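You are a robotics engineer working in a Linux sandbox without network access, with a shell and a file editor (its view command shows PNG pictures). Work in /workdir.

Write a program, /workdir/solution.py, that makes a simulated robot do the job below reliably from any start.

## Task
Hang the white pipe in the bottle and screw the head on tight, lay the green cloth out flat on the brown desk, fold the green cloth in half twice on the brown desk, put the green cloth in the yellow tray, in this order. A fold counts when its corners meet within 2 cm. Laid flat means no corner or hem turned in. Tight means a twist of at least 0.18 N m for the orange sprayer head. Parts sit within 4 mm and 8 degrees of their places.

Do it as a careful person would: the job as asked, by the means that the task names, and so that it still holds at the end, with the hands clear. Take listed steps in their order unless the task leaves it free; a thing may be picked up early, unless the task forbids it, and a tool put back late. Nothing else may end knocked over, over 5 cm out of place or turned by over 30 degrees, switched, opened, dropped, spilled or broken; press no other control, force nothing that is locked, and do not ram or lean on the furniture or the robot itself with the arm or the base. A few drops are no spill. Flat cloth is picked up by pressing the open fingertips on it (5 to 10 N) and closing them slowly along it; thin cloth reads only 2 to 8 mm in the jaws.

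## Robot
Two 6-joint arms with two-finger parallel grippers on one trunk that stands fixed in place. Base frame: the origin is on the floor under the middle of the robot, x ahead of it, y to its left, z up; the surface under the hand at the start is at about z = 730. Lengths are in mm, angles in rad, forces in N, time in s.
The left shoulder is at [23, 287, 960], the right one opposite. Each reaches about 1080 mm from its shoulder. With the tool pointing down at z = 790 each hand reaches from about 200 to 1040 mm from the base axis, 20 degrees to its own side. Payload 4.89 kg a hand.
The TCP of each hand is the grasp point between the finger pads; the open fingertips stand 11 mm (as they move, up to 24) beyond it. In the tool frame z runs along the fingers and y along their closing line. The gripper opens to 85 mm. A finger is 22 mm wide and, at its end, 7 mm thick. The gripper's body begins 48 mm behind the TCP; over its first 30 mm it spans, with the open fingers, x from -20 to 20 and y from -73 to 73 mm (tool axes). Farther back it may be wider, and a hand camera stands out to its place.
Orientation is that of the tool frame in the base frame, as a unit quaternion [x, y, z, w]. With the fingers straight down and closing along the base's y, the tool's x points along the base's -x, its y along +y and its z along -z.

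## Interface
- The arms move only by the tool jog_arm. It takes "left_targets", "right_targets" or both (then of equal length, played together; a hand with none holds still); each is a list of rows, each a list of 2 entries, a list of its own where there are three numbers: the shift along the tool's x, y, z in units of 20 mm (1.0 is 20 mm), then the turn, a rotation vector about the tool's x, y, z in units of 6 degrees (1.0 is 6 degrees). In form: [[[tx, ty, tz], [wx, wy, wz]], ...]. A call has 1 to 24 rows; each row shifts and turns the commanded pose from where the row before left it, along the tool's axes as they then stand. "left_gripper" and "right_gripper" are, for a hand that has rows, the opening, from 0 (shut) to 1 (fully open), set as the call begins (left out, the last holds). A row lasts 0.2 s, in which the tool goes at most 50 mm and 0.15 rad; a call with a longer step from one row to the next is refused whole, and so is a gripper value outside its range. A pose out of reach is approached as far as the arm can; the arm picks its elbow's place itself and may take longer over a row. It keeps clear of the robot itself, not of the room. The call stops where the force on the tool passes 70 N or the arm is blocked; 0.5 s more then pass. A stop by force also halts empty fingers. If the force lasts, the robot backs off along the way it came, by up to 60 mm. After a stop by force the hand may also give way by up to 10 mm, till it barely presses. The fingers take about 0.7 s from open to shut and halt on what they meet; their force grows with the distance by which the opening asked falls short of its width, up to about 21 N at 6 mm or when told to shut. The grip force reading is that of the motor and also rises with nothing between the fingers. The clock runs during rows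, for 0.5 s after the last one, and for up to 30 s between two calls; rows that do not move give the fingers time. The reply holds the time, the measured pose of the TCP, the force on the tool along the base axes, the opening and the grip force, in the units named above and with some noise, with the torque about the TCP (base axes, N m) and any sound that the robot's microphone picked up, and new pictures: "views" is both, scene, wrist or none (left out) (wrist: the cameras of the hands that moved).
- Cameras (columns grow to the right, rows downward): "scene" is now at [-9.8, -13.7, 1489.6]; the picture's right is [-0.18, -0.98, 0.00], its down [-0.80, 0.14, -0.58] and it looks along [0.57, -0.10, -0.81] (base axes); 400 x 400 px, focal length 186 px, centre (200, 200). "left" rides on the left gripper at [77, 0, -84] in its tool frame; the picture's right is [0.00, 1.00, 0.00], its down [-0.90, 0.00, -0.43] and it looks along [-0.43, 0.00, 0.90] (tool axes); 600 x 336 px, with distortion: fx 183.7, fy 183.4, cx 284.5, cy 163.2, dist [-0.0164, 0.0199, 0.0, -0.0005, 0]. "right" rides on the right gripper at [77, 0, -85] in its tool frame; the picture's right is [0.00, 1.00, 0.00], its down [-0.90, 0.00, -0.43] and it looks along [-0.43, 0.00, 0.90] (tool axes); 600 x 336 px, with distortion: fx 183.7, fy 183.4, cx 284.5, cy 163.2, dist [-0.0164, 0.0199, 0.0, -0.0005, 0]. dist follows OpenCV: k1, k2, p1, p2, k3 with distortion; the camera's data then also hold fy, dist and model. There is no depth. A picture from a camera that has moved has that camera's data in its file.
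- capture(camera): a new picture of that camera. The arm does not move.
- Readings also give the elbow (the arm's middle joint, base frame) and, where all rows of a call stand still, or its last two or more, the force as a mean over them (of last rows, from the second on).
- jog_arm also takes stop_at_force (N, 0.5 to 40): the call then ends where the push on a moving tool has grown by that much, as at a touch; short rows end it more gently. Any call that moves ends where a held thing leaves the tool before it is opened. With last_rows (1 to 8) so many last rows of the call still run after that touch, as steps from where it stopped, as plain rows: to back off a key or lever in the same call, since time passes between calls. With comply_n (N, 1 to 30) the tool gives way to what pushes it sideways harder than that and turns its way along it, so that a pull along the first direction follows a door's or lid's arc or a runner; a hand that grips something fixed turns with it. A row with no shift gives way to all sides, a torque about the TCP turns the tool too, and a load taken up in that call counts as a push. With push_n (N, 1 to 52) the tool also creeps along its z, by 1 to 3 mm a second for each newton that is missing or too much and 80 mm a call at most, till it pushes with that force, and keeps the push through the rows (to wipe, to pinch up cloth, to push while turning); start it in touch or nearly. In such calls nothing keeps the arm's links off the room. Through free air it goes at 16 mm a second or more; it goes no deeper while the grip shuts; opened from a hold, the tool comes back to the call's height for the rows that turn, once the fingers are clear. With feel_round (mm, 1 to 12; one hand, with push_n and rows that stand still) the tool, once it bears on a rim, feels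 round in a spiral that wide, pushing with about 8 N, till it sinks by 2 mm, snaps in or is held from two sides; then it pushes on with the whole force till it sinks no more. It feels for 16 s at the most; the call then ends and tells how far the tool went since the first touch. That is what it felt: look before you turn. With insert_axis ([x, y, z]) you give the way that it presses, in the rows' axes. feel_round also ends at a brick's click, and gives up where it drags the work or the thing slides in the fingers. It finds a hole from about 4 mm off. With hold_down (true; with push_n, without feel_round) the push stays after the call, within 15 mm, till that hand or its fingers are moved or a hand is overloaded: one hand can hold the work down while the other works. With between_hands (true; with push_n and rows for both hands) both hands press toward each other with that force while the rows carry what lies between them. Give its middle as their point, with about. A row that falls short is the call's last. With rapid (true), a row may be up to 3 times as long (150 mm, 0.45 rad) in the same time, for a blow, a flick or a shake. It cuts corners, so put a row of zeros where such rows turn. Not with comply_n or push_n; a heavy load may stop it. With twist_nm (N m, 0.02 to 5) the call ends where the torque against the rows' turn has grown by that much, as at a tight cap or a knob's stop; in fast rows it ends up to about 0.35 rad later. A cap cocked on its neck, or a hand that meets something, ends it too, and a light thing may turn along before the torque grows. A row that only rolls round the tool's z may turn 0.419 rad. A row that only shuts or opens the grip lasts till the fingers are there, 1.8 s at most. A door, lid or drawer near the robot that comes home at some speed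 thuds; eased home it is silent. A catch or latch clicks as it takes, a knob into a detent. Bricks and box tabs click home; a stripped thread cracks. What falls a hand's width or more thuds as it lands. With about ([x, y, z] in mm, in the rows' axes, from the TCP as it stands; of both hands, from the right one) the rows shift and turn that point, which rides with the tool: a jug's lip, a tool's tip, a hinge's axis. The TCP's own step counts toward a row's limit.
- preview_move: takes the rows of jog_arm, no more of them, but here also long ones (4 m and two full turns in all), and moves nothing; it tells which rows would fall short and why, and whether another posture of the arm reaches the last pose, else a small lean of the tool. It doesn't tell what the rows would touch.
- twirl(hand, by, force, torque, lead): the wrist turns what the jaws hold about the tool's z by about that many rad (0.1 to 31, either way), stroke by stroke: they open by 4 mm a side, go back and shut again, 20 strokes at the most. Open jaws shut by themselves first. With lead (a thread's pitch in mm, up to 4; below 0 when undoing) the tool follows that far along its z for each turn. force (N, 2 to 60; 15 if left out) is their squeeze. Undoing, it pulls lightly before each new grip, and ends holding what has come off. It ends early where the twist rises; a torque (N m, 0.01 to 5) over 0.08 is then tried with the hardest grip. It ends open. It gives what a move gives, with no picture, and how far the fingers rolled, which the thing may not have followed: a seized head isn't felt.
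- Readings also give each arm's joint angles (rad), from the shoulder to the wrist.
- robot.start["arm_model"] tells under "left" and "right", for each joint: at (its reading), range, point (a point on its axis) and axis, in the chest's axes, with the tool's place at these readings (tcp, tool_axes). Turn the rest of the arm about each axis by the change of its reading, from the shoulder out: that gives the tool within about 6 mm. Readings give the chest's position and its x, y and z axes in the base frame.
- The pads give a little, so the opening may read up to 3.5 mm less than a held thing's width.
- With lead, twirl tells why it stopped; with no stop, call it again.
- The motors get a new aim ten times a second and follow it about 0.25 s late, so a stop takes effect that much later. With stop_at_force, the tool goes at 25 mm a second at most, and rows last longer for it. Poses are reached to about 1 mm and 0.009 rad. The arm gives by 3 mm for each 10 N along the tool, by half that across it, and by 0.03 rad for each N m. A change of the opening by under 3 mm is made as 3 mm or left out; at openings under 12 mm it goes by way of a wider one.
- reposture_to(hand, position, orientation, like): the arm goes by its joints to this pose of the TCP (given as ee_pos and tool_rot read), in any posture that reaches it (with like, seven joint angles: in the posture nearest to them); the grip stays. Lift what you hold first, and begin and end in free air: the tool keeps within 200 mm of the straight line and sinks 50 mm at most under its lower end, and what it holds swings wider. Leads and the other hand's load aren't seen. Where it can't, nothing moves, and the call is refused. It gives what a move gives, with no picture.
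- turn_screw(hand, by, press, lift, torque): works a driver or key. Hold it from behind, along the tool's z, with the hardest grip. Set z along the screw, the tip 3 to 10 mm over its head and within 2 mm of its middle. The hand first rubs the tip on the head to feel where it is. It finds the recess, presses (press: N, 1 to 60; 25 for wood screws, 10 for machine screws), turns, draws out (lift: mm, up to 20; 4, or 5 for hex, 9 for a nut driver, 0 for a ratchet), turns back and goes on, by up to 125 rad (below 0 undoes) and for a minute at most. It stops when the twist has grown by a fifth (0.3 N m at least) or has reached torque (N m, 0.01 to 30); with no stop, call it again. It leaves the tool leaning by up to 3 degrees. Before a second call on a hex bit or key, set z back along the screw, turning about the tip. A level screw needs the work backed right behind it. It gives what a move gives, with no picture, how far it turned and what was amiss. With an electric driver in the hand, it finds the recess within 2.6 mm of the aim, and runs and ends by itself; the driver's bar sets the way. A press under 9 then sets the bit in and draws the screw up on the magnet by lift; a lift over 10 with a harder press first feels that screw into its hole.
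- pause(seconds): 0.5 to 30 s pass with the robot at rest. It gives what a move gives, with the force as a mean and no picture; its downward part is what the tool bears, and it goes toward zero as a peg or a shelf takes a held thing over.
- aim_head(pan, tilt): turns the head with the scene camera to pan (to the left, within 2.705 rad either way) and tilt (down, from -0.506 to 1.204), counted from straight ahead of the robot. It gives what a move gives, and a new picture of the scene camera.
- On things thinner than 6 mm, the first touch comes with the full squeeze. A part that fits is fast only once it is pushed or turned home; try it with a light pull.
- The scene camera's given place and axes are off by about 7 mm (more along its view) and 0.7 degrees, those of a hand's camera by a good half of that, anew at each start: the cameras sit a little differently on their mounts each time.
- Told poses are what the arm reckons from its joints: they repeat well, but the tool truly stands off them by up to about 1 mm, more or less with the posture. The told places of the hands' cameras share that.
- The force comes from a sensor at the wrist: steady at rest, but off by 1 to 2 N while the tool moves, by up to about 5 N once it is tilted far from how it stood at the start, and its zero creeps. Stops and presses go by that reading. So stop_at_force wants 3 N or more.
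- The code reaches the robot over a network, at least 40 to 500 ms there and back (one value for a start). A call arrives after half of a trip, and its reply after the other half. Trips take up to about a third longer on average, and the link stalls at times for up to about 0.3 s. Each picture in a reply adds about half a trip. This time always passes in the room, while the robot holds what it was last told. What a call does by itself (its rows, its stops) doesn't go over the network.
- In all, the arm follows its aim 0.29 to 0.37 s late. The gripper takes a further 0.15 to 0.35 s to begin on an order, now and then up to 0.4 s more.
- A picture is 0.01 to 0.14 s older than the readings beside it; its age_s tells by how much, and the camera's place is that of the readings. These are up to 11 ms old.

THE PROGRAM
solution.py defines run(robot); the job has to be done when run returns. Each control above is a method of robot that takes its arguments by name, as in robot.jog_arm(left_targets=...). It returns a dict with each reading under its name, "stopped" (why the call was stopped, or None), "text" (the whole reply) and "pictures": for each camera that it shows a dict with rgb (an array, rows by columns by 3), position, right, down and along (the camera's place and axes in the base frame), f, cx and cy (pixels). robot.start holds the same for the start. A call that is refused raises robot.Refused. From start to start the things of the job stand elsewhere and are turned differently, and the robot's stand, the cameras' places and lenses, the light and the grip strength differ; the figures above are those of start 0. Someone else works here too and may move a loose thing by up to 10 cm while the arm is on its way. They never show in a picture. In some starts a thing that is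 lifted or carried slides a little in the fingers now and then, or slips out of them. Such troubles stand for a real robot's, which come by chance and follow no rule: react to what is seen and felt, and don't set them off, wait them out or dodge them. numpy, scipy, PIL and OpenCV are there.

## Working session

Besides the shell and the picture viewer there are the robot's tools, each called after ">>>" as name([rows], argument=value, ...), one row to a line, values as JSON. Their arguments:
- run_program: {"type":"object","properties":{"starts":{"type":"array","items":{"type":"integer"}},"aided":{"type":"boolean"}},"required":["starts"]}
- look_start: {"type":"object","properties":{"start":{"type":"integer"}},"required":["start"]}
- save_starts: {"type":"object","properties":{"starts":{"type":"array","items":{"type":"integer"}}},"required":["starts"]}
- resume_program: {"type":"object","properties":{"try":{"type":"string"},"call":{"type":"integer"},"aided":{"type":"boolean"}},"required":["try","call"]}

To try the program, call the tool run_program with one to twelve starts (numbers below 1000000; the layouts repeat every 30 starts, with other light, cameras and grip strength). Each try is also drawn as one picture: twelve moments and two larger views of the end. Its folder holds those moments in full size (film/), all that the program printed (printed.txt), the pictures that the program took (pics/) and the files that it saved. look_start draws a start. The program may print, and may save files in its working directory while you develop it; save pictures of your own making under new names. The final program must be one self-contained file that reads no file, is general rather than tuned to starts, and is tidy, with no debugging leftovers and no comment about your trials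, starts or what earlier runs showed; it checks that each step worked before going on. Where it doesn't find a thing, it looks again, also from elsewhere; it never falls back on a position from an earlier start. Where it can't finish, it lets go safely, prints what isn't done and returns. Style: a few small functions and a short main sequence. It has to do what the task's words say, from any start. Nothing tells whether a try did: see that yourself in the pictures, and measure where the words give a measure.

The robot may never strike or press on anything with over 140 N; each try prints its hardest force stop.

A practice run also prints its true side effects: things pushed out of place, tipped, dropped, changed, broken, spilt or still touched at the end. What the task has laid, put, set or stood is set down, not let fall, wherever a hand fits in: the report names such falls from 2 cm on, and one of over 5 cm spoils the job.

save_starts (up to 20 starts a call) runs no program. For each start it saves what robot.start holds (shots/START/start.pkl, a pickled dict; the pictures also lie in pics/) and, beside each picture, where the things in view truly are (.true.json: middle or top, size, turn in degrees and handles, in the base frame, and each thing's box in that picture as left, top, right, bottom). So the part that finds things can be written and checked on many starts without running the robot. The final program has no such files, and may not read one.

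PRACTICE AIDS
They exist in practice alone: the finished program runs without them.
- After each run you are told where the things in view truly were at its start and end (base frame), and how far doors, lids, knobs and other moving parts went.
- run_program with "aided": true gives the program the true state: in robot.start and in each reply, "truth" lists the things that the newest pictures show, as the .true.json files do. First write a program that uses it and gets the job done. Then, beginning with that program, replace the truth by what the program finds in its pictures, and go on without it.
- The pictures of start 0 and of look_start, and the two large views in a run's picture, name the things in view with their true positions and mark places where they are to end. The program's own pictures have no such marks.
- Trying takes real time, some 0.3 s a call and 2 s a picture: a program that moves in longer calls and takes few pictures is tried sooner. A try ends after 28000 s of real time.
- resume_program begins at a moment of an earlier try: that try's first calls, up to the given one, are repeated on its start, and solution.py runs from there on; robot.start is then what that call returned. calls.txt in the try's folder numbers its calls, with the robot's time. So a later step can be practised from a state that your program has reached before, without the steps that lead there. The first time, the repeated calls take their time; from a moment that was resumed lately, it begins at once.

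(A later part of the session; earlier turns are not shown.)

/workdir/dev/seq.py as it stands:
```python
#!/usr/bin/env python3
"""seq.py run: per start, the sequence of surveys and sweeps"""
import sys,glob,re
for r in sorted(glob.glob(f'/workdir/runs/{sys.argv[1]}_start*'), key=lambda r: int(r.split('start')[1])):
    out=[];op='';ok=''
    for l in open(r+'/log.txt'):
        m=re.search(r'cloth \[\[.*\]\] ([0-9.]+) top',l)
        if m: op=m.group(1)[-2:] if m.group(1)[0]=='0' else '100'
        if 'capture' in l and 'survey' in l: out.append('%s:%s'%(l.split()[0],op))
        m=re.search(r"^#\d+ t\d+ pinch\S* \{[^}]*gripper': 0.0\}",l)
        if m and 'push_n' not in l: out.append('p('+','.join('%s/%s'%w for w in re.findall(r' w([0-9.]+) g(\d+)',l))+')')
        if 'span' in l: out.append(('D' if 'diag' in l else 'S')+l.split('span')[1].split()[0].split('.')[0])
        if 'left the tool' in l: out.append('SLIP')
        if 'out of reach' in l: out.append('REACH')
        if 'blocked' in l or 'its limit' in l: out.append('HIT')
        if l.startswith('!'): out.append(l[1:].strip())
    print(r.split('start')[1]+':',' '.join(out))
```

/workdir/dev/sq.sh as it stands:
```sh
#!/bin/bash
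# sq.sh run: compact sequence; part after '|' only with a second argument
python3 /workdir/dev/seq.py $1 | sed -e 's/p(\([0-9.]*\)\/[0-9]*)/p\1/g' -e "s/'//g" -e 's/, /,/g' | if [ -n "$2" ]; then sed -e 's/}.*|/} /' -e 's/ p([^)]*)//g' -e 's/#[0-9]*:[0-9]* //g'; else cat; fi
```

>>> run_program(starts=[101,104,105,108,120,121,125,126,132,140], aided=true)

```text
start 101: the program ran to its end; ended at 188 s after 112 calls; force stops 0; side effects: none; picture: runs/043_start101/film.png
truly, at the start (base frame, mm): small bottle middle [690.0, -290.0, 809.0], turned -34.0 degrees; suction pipe middle [542.0, -256.0, 741.0], turned -34.0 degrees; orange sprayer head middle [622.0, -364.0, 764.0], turned -34.0 degrees; green cloth middle [595.0, 271.0, 751.0], its own corners [[631.0, 279.0, 733.0], [664.0, 188.0, 757.0], [587.0, 191.0, 731.0], [611.0, 375.0, 732.0]], 21% lying open; brown desk top [663.0, 5.0, 730.0], turned -90.0 degrees; round tray top [593.0, -291.0, 734.0], turned -34.0 degrees; yellow tray middle [593.0, -291.0, 756.0], turned -34.0 degrees
truly, at the end (base frame, mm): small bottle middle [578.0, -274.0, 809.0], turned -28.0 degrees; suction pipe middle [424.0, -232.0, 741.0], turned -21.0 degrees; orange sprayer head middle [511.0, -346.0, 764.0], turned -34.0 degrees; green cloth middle [595.0, 271.0, 751.0], its own corners [[631.0, 279.0, 733.0], [664.0, 188.0, 757.0], [587.0, 191.0, 731.0], [611.0, 375.0, 732.0]], 21% lying open; brown desk top [663.0, 5.0, 730.0], turned -90.0 degrees; round tray top [481.0, -272.0, 734.0], turned -34.0 degrees; yellow tray middle [481.0, -272.0, 756.0], turned -34.0 degrees

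start 104: the program ran to its end; ended at 283 s after 123 calls; force stops 0; side effects: none; picture: runs/043_start104/film.png
truly, at the start (base frame, mm): small bottle middle [813.0, -188.0, 809.0], turned 10.0 degrees; suction pipe middle [682.0, -265.0, 741.0], turned 10.0 degrees; orange sprayer head middle [814.0, -289.0, 764.0], turned 10.0 degrees; green cloth middle [648.0, 342.0, 751.0], its own corners [[664.0, 322.0, 731.0], [677.0, 253.0, 740.0], [669.0, 350.0, 776.0], [697.0, 434.0, 731.0]], 23% lying open; brown desk top [713.0, 5.0, 730.0], turned -90.0 degrees; round tray top [743.0, -255.0, 734.0], turned 10.0 degrees
truly, at the end (base frame, mm): small bottle middle [558.0, -204.0, 809.0], turned 10.0 degrees; suction pipe middle [430.0, -281.0, 741.0], turned 12.0 degrees; orange sprayer head middle [561.0, -305.0, 764.0], turned 10.0 degrees; green cloth middle [648.0, 342.0, 751.0], its own corners [[664.0, 322.0, 731.0], [677.0, 253.0, 740.0], [669.0, 350.0, 776.0], [697.0, 434.0, 731.0]], 23% lying open; brown desk top [713.0, 5.0, 730.0], turned -90.0 degrees; round tray top [489.0, -272.0, 734.0], turned 10.0 degrees; yellow tray middle [489.0, -272.0, 756.0], turned 10.0 degrees

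start 105: the program ran to its end; ended at 563 s after 287 calls; force stops 0; side effects: none; picture: runs/043_start105/film.png
truly, at the start (base frame, mm): small bottle middle [771.0, -363.0, 809.0], turned -34.0 degrees; suction pipe middle [623.0, -328.0, 741.0], turned -34.0 degrees; orange sprayer head middle [702.0, -437.0, 764.0], turned -34.0 degrees; green cloth middle [657.0, 351.0, 756.0], its own corners [[699.0, 347.0, 740.0], [696.0, 268.0, 737.0], [587.0, 325.0, 821.0], [729.0, 423.0, 732.0]], 20% lying open; brown desk top [713.0, 5.0, 730.0], turned -90.0 degrees; round tray top [674.0, -363.0, 734.0], turned -34.0 degrees; yellow tray middle [674.0, -363.0, 756.0], turned -34.0 degrees
truly, at the end (base frame, mm): small bottle middle [775.0, -365.0, 809.0], turned -34.0 degrees; suction pipe middle [775.0, -365.0, 823.0], turned -39.0 degrees; orange sprayer head middle [789.0, -372.0, 902.0], turned 155.0 degrees; green cloth middle [657.0, 351.0, 756.0], its own corners [[699.0, 347.0, 740.0], [696.0, 268.0, 737.0], [587.0, 325.0, 821.0], [729.0, 423.0, 732.0]], 20% lying open; brown desk top [713.0, 5.0, 730.0], turned -90.0 degrees; round tray top [679.0, -366.0, 734.0], turned -34.0 degrees; yellow tray middle [679.0, -366.0, 756.0], turned -34.0 degrees

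start 108: the program ran to its end; ended at 418 s after 202 calls; force stops 0; side effects: none; picture: runs/043_start108/film.png
truly, at the start (base frame, mm): small bottle middle [649.0, -154.0, 809.0], turned 137.0 degrees; suction pipe middle [789.0, -211.0, 741.0], turned 137.0 degrees; orange sprayer head middle [728.0, -92.0, 764.0], turned 137.0 degrees; green cloth middle [617.0, 284.0, 753.0], its own corners [[675.0, 263.0, 750.0], [654.0, 193.0, 740.0], [570.0, 248.0, 731.0], [677.0, 356.0, 744.0]], 19% lying open; brown desk top [713.0, 5.0, 730.0], turned -90.0 degrees; round tray top [745.0, -169.0, 734.0], turned 137.0 degrees; yellow tray middle [745.0, -169.0, 756.0], turned 137.0 degrees
truly, at the end (base frame, mm): small bottle middle [465.0, -260.0, 809.0], turned 137.0 degrees; suction pipe middle [592.0, -318.0, 741.0], turned 136.0 degrees; orange sprayer head middle [544.0, -197.0, 764.0], turned 137.0 degrees; green cloth middle [617.0, 284.0, 753.0], its own corners [[675.0, 263.0, 750.0], [654.0, 193.0, 740.0], [570.0, 248.0, 731.0], [677.0, 356.0, 744.0]], 19% lying open; brown desk top [713.0, 5.0, 730.0], turned -90.0 degrees; round tray top [561.0, -274.0, 734.0], turned 137.0 degrees; yellow tray middle [561.0, -274.0, 756.0], turned 137.0 degrees

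start 120: the program ran to its end; ended at 192 s after 99 calls; force stops 0; side effects: none; picture: runs/043_start120/film.png
truly, at the start (base frame, mm): small bottle middle [513.0, -252.0, 809.0], turned 88.0 degrees; suction pipe middle [563.0, -395.0, 741.0], turned 88.0 degrees; orange sprayer head middle [613.0, -270.0, 764.0], turned 88.0 degrees; green cloth middle [594.0, 196.0, 753.0], its own corners [[619.0, 189.0, 734.0], [629.0, 97.0, 747.0], [576.0, 127.0, 737.0], [641.0, 296.0, 732.0]], 19% lying open; brown desk top [613.0, -95.0, 730.0], turned -90.0 degrees; round tray top [566.0, -333.0, 734.0], turned 88.0 degrees; yellow tray middle [566.0, -333.0, 756.0], turned 88.0 degrees
truly, at the end (base frame, mm): small bottle middle [511.0, -193.0, 809.0], turned 88.0 degrees; suction pipe middle [560.0, -337.0, 741.0], turned 88.0 degrees; orange sprayer head middle [610.0, -212.0, 764.0], turned 88.0 degrees; green cloth middle [594.0, 196.0, 753.0], its own corners [[619.0, 189.0, 734.0], [629.0, 97.0, 747.0], [576.0, 127.0, 737.0], [641.0, 296.0, 732.0]], 19% lying open; brown desk top [613.0, -95.0, 730.0], turned -90.0 degrees; round tray top [563.0, -275.0, 734.0], turned 88.0 degrees; yellow tray middle [563.0, -275.0, 756.0], turned 88.0 degrees

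start 121: the program ran to its end; ended at 529 s after 262 calls; force stops 0; side effects: none; picture: runs/043_start121/film.png
truly, at the start (base frame, mm): small bottle middle [596.0, -223.0, 809.0], turned 64.0 degrees; suction pipe middle [582.0, -374.0, 741.0], turned 64.0 degrees; orange sprayer head middle [679.0, -281.0, 764.0], turned 64.0 degrees; green cloth middle [635.0, 143.0, 752.0], its own corners [[660.0, 129.0, 731.0], [658.0, 44.0, 746.0], [577.0, 119.0, 761.0], [695.0, 240.0, 732.0]], 22% lying open; brown desk top [713.0, -145.0, 730.0], turned -90.0 degrees; round tray top [610.0, -319.0, 734.0], turned 64.0 degrees; yellow tray middle [610.0, -319.0, 756.0], turned 64.0 degrees
truly, at the end (base frame, mm): small bottle middle [509.0, -175.0, 809.0], turned 64.0 degrees; suction pipe middle [489.0, -335.0, 741.0], turned 65.0 degrees; orange sprayer head middle [592.0, -233.0, 764.0], turned 64.0 degrees; green cloth middle [635.0, 143.0, 752.0], its own corners [[660.0, 129.0, 731.0], [658.0, 44.0, 746.0], [577.0, 119.0, 761.0], [695.0, 240.0, 732.0]], 22% lying open; brown desk top [713.0, -145.0, 730.0], turned -90.0 degrees; round tray top [523.0, -271.0, 734.0], turned 64.0 degrees; yellow tray middle [523.0, -271.0, 756.0], turned 64.0 degrees

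start 125: the program ran to its end; ended at 433 s after 197 calls; force stops 0; side effects: none; picture: runs/043_start125/film.png
truly, at the start (base frame, mm): small bottle middle [686.0, -351.0, 809.0], turned -155.0 degrees; suction pipe middle [792.0, -242.0, 741.0], turned -155.0 degrees; orange sprayer head middle [658.0, -254.0, 764.0], turned -155.0 degrees; green cloth middle [691.0, 148.0, 754.0], its own corners [[717.0, 157.0, 735.0], [756.0, 76.0, 739.0], [649.0, 139.0, 787.0], [696.0, 270.0, 731.0]], 23% lying open; brown desk top [713.0, -145.0, 730.0], turned -90.0 degrees; round tray top [736.0, -267.0, 734.0], turned -155.0 degrees; yellow tray middle [736.0, -267.0, 756.0], turned -155.0 degrees
truly, at the end (base frame, mm): small bottle middle [513.0, -358.0, 809.0], turned -154.0 degrees; suction pipe middle [618.0, -253.0, 741.0], turned -156.0 degrees; orange sprayer head middle [484.0, -262.0, 764.0], turned -154.0 degrees; green cloth middle [691.0, 148.0, 754.0], its own corners [[717.0, 157.0, 735.0], [756.0, 76.0, 739.0], [649.0, 139.0, 787.0], [696.0, 270.0, 731.0]], 23% lying open; brown desk top [713.0, -145.0, 730.0], turned -90.0 degrees; round tray top [561.0, -274.0, 734.0], turned -154.0 degrees; yellow tray middle [561.0, -274.0, 756.0], turned -154.0 degrees

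start 126: the program ran to its end; ended at 450 s after 207 calls; force stops 0; side effects: none; picture: runs/043_start126/film.png
truly, at the start (base frame, mm): small bottle middle [437.0, -352.0, 809.0], turned -162.0 degrees; suction pipe middle [555.0, -257.0, 741.0], turned -162.0 degrees; orange sprayer head middle [421.0, -253.0, 764.0], turned -162.0 degrees; green cloth middle [584.0, 294.0, 752.0], its own corners [[612.0, 296.0, 731.0], [642.0, 221.0, 745.0], [592.0, 204.0, 731.0], [602.0, 397.0, 731.0]], 20% lying open; brown desk top [613.0, -45.0, 730.0], turned -90.0 degrees; round tray top [496.0, -275.0, 734.0], turned -162.0 degrees; yellow tray middle [496.0, -275.0, 756.0], turned -162.0 degrees
truly, at the end (base frame, mm): small bottle middle [498.0, -354.0, 809.0], turned -163.0 degrees; suction pipe middle [623.0, -277.0, 741.0], turned -166.0 degrees; orange sprayer head middle [484.0, -254.0, 764.0], turned -163.0 degrees; green cloth middle [584.0, 294.0, 752.0], its own corners [[612.0, 296.0, 731.0], [642.0, 221.0, 745.0], [592.0, 204.0, 731.0], [602.0, 397.0, 731.0]], 20% lying open; brown desk top [613.0, -45.0, 730.0], turned -90.0 degrees; round tray top [559.0, -278.0, 734.0], turned -163.0 degrees; yellow tray middle [559.0, -278.0, 756.0], turned -163.0 degrees

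start 132: the program ran to its end; ended at 438 s after 212 calls; force stops 0; side effects: none; picture: runs/043_start132/film.png
truly, at the start (base frame, mm): small bottle middle [555.0, -285.0, 809.0], turned 81.0 degrees; suction pipe middle [586.0, -434.0, 741.0], turned 81.0 degrees; orange sprayer head middle [651.0, -317.0, 764.0], turned 81.0 degrees; green cloth middle [639.0, 293.0, 754.0], its own corners [[671.0, 287.0, 731.0], [678.0, 211.0, 742.0], [621.0, 201.0, 736.0], [672.0, 389.0, 736.0]], 20% lying open; brown desk top [713.0, -45.0, 730.0], turned -90.0 degrees; round tray top [597.0, -373.0, 734.0], turned 81.0 degrees; yellow tray middle [597.0, -373.0, 756.0], turned 81.0 degrees
truly, at the end (base frame, mm): small bottle middle [508.0, -188.0, 809.0], turned 80.0 degrees; suction pipe middle [524.0, -311.0, 741.0], turned 78.0 degrees; orange sprayer head middle [604.0, -220.0, 764.0], turned 80.0 degrees; green cloth middle [639.0, 293.0, 754.0], its own corners [[671.0, 287.0, 731.0], [678.0, 211.0, 742.0], [621.0, 201.0, 736.0], [672.0, 389.0, 736.0]], 20% lying open; brown desk top [713.0, -45.0, 730.0], turned -90.0 degrees; round tray top [548.0, -276.0, 734.0], turned 80.0 degrees; yellow tray middle [548.0, -276.0, 756.0], turned 80.0 degrees

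start 140: the program ran to its end; ended at 191 s after 99 calls; force stops 0; side effects: none; picture: runs/043_start140/film.png
truly, at the start (base frame, mm): small bottle middle [558.0, -339.0, 809.0], turned 92.0 degrees; suction pipe middle [616.0, -479.0, 741.0], turned 92.0 degrees; orange sprayer head middle [658.0, -351.0, 764.0], turned 92.0 degrees; green cloth middle [683.0, 246.0, 750.0], its own corners [[719.0, 254.0, 732.0], [744.0, 173.0, 754.0], [639.0, 213.0, 751.0], [692.0, 352.0, 732.0]], 22% lying open; brown desk top [713.0, -45.0, 730.0], turned -90.0 degrees; round tray top [615.0, -417.0, 734.0], turned 92.0 degrees; yellow tray middle [615.0, -417.0, 756.0], turned 92.0 degrees
truly, at the end (base frame, mm): small bottle middle [504.0, -196.0, 809.0], turned 92.0 degrees; suction pipe middle [563.0, -335.0, 741.0], turned 92.0 degrees; orange sprayer head middle [604.0, -207.0, 764.0], turned 92.0 degrees; green cloth middle [683.0, 246.0, 750.0], its own corners [[719.0, 254.0, 732.0], [744.0, 173.0, 754.0], [639.0, 213.0, 751.0], [692.0, 352.0, 732.0]], 22% lying open; brown desk top [713.0, -45.0, 730.0], turned -90.0 degrees; round tray top [562.0, -273.0, 734.0], turned 92.0 degrees; yellow tray middle [562.0, -273.0, 756.0], turned 92.0 degrees
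```

```bash
cd /workdir/dev; ./sq.sh 043 | sed -e 's/\.00//g' -e 's/b100\/[0-4] //g'
```

```text
101: t91/1 b94/1 rim 14 [-107.0,16.0,0.0] t91/2 b99/1 p50/87 p100/2 p100/2 missed 31.30 p62/182 p42/3 p100/4 p100/2 missed 31.30 p100/1 p100/2 missed 31.30 p39/95 p38/93 p100/2 p100/3 missed 31.30 p60/183 p100/4 p100/2 missed 31 p100/1 p100/2 missed 31.30 p38/96 TROUBLE no luck with the pipe end 764 741 t187
104: t98/3 b86/3 rim 14 [-255.0,-19.0,0.0] t98/3 p72/3 p48/21 p100/4 p52/6 missed 22.40 p95/4 p52/21 p100/5 p62/7 p100/4 p54/7 missed 22.40 p100/5 p53/6 p78/4 p46/20 p100/4 p54/21 p95/4 p47/5 missed 22.40 p100/6 p69/6 p100/4 p37/7 p100/5 p58/6 TROUBLE no luck with the pipe end 764 741 t282
105: t98/3 b93/2 rim 14 [-190.0,91.0,0.0] t96/3 b97/2 b92/1 p38/97 p100/1 p100/4 b97/1 REACH HIT pd 29 -0.2 -1 seat 36.15 False b80/2 p43/99 p100/2 p100/4 b93/1 REACH HIT pd 27 -1.1 0 seat 40.13 False b92/2 b99/1 p41/80 p100/2 p100/3 b94/1 REACH pd 29 1.6 2 REACH pd 27 -0.7 0 REACH REACH REACH REACH seat 169 False REACH b88/2 p41/1 p100/1 p100/3 b91/1 REACH HIT pd 27 0.2 0 seat 16.11 True b99/1 b99/2 h100/2 h89/1 touch 65.50 b99/1 h100/2 h89/1 touch 51.30 hold 53.60 snug 48.70 T 0.15 T 0.31 top 47.20 t62/10 rim 14 [188.0,-91.0,0.0] t51/12 t14/16 t93/4 end 902 823 t563
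108: t96/1 b93/2 rim 14.10 [-184.0,-106.0,0.0] t93/1 b96/1 b97/1 p100/2 p100/2 pd 26 0.2 0 REACH REACH REACH REACH seat 95.11 False p100/1 p100/2 pd 24 -5.7 -1 pd 26 -0.2 -1 seat 29.20 False b99/1 b99/0 p100/1 p100/2 pd 25 -7.6 -1 pd 25 2.1 0 pd 24 0.7 2 seat 35.17 False b99/1 b99/0 p100/1 p100/2 pd 26 -2.1 2 pd 27 -0.7 1 REACH REACH seat 64.26 False p100/1 p100/2 pd 27 -0.7 2 REACH REACH seat 86.99 False TROUBLE the pipe would not go into the bottle end 764 741 t418
120: t92/1 b90/1 rim 14.10 [-5.0,58.0,0.0] t94/1 b99/2 p99/2 p50/253 p29/148 p33/126 p100/2 p80/253 p100/3 p49/253 p100/2 p78/253 p99/2 p67/253 p33/48 p35/131 p100/2 p84/253 p100/3 p57/253 p100/3 p78/253 TROUBLE no luck with the pipe end 764 741 t192
121: t97/1 b76/2 rim 14.10 [-84.0,45.0,0.0] t98/2 b90/3 p60/132 p42/14 p37/55 p100/3 p97/3 pd 22 2.1 3 pd 26 -3.0 -2 pd 26 2.1 1 pd 26 -1.1 0 REACH seat 53.13 False b96/2 p56/135 p72/0 p100/9 p42/53 p100/2 p96/2 pd 26 -1.1 -2 seat 34.23 False b99/3 p66/123 p44/97 p73/29 p86/3 p40/52 p100/3 p98/3 pd 26 0.7 0 REACH seat 48.97 False b99/2 b97/3 p54/137 p71/30 p77/3 p46/3 p100/3 p98/3 pd 25 1.6 3 pd 27 -2.5 -1 pd 22 -0.7 -3 seat 28.16 False b99/3 p56/134 p61/1 p42/49 p100/3 p97/2 pd 25 0.7 2 REACH seat 43.97 False TROUBLE the pipe would not go into the bottle end 764 741 t529
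125: t97/2 b85/1 rim 14 [-175.0,-6.0,0.0] t97/2 p100/3 p100/0 REACH HIT pd 24 -1.6 0 REACH pd 26 -0.7 -1 REACH REACH REACH REACH REACH seat 155.18 False p100/2 p100/0 b99/2 REACH HIT pd 26 -3.4 -2 REACH pd 27 3.0 3 REACH pd 27 -3.4 -2 REACH pd 27 2.1 0 p100/3 p100/1 b99/2 REACH HIT pd 24 -11.7 -3 pd 25 1.6 0 pd 26 -2.5 -4 pd 28 3.0 1 p100/2 p100/0 b93/2 REACH HIT pd 25 -2.1 0 REACH pd 24 -0.2 0 REACH REACH seat 168.62 False p100/3 p100/1 b99/2 REACH HIT pd 24 -0.7 -3 REACH seat 57.29 False TROUBLE the pipe would not go into the bottle end 764 741 t432
126: t96/2 b96/1 rim 13.90 [62.0,-0.0,0.0] t98/2 p100/2 p100/2 REACH HIT pd 29 -1.6 1 REACH pd 29 1.1 2 REACH REACH REACH REACH REACH seat 173.61 False b98/2 p100/2 p100/2 b97/1 REACH HIT pd 28 -0.7 2 REACH REACH seat 74.19 False p100/2 p100/2 missed 0 p100/1 p100/2 b99/0 REACH HIT pd 29 -1.1 -1 REACH REACH REACH seat 74.93 False p100/2 p100/2 REACH HIT pd 28 1.6 3 REACH HIT pd 29 -1.1 2 REACH REACH seat 83.04 False b93/2 p100/3 p100/2 REACH HIT pd 29 1.1 3 REACH REACH seat 78.03 False TROUBLE the pipe would not go into the bottle end 764 741 t449
132: t94/1 b78/1 rim 14 [-45.0,99.0,0.0] t96/1 b98/1 b96/2 p73/2 p88/2 pd 24 -3.4 -7 pd 28 4.8 0 pd 28 0.7 2 REACH REACH seat 79.39 False b97/2 b98/2 p86/3 p68/3 pd 26 -3.0 -7 pd 30 -0.2 -5 seat 157.39 False b94/2 p77/3 p68/2 pd 21 -7.1 -3 pd 26 -1.1 -6 seat 156.85 False b99/2 b99/1 p81/2 p67/2 b99/2 pd 22 -3.4 -7 pd 28 1.6 -4 pd 28 1.6 -3 pd 25 3.0 4 b96/2 p82/2 p57/2 p100/5 p56/3 b96/2 pd 27 2.5 5 pd 28 -3.9 -2 pd 25 0.7 -1 REACH seat 45.21 False TROUBLE the pipe would not go into the bottle end 764 741 t438
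140: t91/2 b99/2 rim 14 [-55.0,144.0,0.0] t90/2 b99/1 p84/3 p55/48 p33/141 p45/90 p100/2 p55/48 p100/4 p53/48 p100/3 p57/48 p85/3 p44/5 p33/139 p45/90 p100/2 p54/48 p100/4 p48/6 p100/2 p53/48 TROUBLE no luck with the pipe end 764 741 t190
```

```bash
cd /workdir/dev; ls -la; wc -l *.py; cat mk.sh; cat sq.sh; ls ../runs | tail -30
```

```text
total 440
drwxr-xr-x 2 agent agent  4096 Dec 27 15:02 .
drwxr-xr-x 9 agent agent  4096 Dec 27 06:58 ..
-rw-r--r-- 1 agent agent  1764 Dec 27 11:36 arc.py
-rw-r--r-- 1 agent agent  2433 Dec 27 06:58 base.py
-rw-r--r-- 1 agent agent 12013 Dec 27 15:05 bottle.py
-rw-r--r-- 1 agent agent  6945 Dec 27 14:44 bottle_old.py
-rw-r--r-- 1 agent agent  1936 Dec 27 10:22 chain.py
-rw-r--r-- 1 agent agent  1976 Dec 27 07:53 cl.py
-rw-r--r-- 1 agent agent  5422 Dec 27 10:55 cloth.py
-rw-r--r-- 1 agent agent  4225 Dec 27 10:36 cloth_old.py
-rw-r--r-- 1 agent agent  8493 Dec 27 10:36 core.py
-rw-r--r-- 1 agent agent  2848 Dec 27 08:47 dbg.py
-rw-r--r-- 1 agent agent  1190 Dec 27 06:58 e1.py
-rw-r--r-- 1 agent agent  1335 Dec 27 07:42 e10.py
-rw-r--r-- 1 agent agent   319 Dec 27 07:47 e11.py
-rw-r--r-- 1 agent agent  1396 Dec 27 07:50 e12.py
-rw-r--r-- 1 agent agent   788 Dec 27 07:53 e13.py
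-rw-r--r-- 1 agent agent   520 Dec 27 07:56 e14.py
-rw-r--r-- 1 agent agent   677 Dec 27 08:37 e15.py
-rw-r--r-- 1 agent agent  1132 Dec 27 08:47 e16.py
-rw-r--r-- 1 agent agent   952 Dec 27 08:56 e17.py
-rw-r--r-- 1 agent agent  2939 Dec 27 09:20 e18.py
-rw-r--r-- 1 agent agent  2666 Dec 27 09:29 e19.py
-rw-r--r-- 1 agent agent  1336 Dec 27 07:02 e2.py
-rw-r--r-- 1 agent agent  2053 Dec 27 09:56 e20.py
-rw-r--r-- 1 agent agent   852 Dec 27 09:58 e21.py
-rw-r--r-- 1 agent agent  4245 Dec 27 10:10 e22.py
-rw-r--r-- 1 agent agent  5700 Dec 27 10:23 e23.py
-rw-r--r-- 1 agent agent  6785 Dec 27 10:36 e24.py
-rw-r--r-- 1 agent agent  7454 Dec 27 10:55 e25.py
-rw-r--r-- 1 agent agent  5382 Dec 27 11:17 e26.py
-rw-r--r-- 1 agent agent  3270 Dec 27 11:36 e27.py
-rw-r--r-- 1 agent agent  5138 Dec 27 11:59 e28.py
-rw-r--r-- 1 agent agent  5120 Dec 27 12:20 e29.py
-rw-r--r-- 1 agent agent  1464 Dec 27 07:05 e3.py
-rw-r--r-- 1 agent agent  5377 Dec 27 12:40 e30.py
-rw-r--r-- 1 agent agent  5235 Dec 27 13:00 e31.py
-rw-r--r-- 1 agent agent  2403 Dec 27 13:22 e32.py
-rw-r--r-- 1 agent agent  1446 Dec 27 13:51 e33.py
-rw-r--r-- 1 agent agent   613 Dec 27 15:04 e34.py
-rw-r--r-- 1 agent agent  1505 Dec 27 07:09 e4.py
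-rw-r--r-- 1 agent agent  3343 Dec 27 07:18 e5.py
-rw-r--r-- 1 agent agent  1520 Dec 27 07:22 e6.py
-rw-r--r-- 1 agent agent  1107 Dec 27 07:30 e7.py
-rw-r--r-- 1 agent agent   633 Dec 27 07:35 e8.py
-rw-r--r-- 1 agent agent  1382 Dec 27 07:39 e9.py
-rw-r--r-- 1 agent agent   657 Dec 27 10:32 ends.py
-rw-r--r-- 1 agent agent  4744 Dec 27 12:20 flat.py
-rw-r--r-- 1 agent agent  4415 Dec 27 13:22 fold.py
-rw-r--r-- 1 agent agent  1075 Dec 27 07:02 kin_test.py
-rwxr-xr-x 1 agent agent   145 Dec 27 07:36 last.sh
-rwxr-xr-x 1 agent agent   353 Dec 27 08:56 lg.sh
-rw-r--r-- 1 agent agent  1261 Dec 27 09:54 mix.py
-rwxr-xr-x 1 agent agent    93 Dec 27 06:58 mk.sh
-rwxr-xr-x 1 agent agent   813 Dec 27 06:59 mont.py
-rwxr-xr-x 1 agent agent  1443 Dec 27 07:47 ortho.py
-rw-r--r-- 1 agent agent  5836 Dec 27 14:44 parts.py
-rwxr-xr-x 1 agent agent   204 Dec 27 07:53 pics.sh
-rw-r--r-- 1 agent agent  1052 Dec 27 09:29 pre.py
-rw-r--r-- 1 agent agent   924 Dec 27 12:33 raw.py
-rw-r--r-- 1 agent agent  7816 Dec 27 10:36 see.py
-rw-r--r-- 1 agent agent  1050 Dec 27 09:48 seq.py
-rwxr-xr-x 1 agent agent  1569 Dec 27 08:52 sheet.py
-rwxr-xr-x 1 agent agent   288 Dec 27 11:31 sq.sh
-rw-r--r-- 1 agent agent  1328 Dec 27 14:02 t_a.py
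-rw-r--r-- 1 agent agent  1149 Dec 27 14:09 t_b.py
-rw-r--r-- 1 agent agent  1075 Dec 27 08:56 t_c.py
-rw-r--r-- 1 agent agent   794 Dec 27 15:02 t_c2.py
-rw-r--r-- 1 agent agent  2141 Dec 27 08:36 t_cal.py
-rw-r--r-- 1 agent agent  1994 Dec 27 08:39 t_cal2.py
-rw-r--r-- 1 agent agent  2809 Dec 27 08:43 t_cal3.py
-rw-r--r-- 1 agent agent   811 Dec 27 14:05 t_d.py
-rw-r--r-- 1 agent agent  1039 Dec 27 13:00 t_f.py
-rw-r--r-- 1 agent agent  1196 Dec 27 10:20 t_first.py
-rw-r--r-- 1 agent agent  1055 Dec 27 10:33 t_flat.py
-rw-r--r-- 1 agent agent   575 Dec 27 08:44 t_g.py
-rw-r--r-- 1 agent agent   838 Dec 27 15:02 t_h.py
-rw-r--r-- 1 agent agent   708 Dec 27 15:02 t_h2.py
-rw-r--r-- 1 agent agent  1129 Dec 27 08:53 t_p.py
-rw-r--r-- 1 agent agent   598 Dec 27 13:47 t_r.py
-rw-r--r-- 1 agent agent   589 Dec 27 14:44 t_s.py
-rw-r--r-- 1 agent agent   592 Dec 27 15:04 t_u.py
-rw-r--r-- 1 agent agent   662 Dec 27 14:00 t_v.py
-rw-r--r-- 1 agent agent   500 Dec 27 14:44 tell.py
-rw-r--r-- 1 agent agent  1630 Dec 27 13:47 tlib.py
-rw-r--r-- 1 agent agent  1052 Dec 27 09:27 top.py
-rw-r--r-- 1 agent agent   849 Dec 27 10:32 zc.py
    36 arc.py
    53 base.py
   296 bottle.py
   155 bottle_old.py
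    33 chain.py
    38 cl.py
   120 cloth.py
    91 cloth_old.py
   224 core.py
    45 dbg.py
    24 e1.py
    23 e10.py
     7 e11.py
    24 e12.py
    16 e13.py
    15 e14.py
     9 e15.py
    20 e16.py
    17 e17.py
    49 e18.py
    46 e19.py
    25 e2.py
    33 e20.py
    10 e21.py
    72 e22.py
    88 e23.py
   119 e24.py
   129 e25.py
    88 e26.py
    51 e27.py
    74 e28.py
    74 e29.py
    27 e3.py
    78 e30.py
    78 e31.py
    39 e32.py
    25 e33.py
    12 e34.py
    27 e4.py
    69 e5.py
    33 e6.py
    22 e7.py
    11 e8.py
    22 e9.py
    10 ends.py
    80 flat.py
    68 fold.py
    19 kin_test.py
    16 mix.py
    18 mont.py
    25 ortho.py
   112 parts.py
    16 pre.py
    13 raw.py
   164 see.py
    17 seq.py
    21 sheet.py
    23 t_a.py
    16 t_b.py
    15 t_c.py
    10 t_c2.py
    37 t_cal.py
    29 t_cal2.py
    41 t_cal3.py
    13 t_d.py
     9 t_f.py
    18 t_first.py
    11 t_flat.py
     8 t_g.py
    11 t_h.py
    12 t_h2.py
    18 t_p.py
     7 t_r.py
     6 t_s.py
     9 t_u.py
     9 t_v.py
     9 tell.py
    28 tlib.py
    14 top.py
    11 zc.py
  3490 total
#!/bin/bash
cd /workdir/dev; cat "$@" > ../solution.py; python3 -m py_compile ../solution.py
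#!/bin/bash
# sq.sh run: compact sequence; part after '|' only with a second argument
python3 /workdir/dev/seq.py $1 | sed -e 's/p(\([0-9.]*\)\/[0-9]*)/p\1/g' -e "s/'//g" -e 's/, /,/g' | if [ -n "$2" ]; then sed -e 's/}.*|/} /' -e 's/ p([^)]*)//g' -e 's/#[0-9]*:[0-9]* //g'; else cat; fi
041_start10
041_start14
041_start17
041_start2
041_start21
041_start26
041_start4
041_start7
042_start101
042_start103
042_start104
042_start105
042_start108
042_start111
042_start119
042_start120
042_start121
042_start125
042_start126
042_start127
043_start101
043_start104
043_start105
043_start108
043_start120
043_start121
043_start125
043_start126
043_start132
043_start140
```

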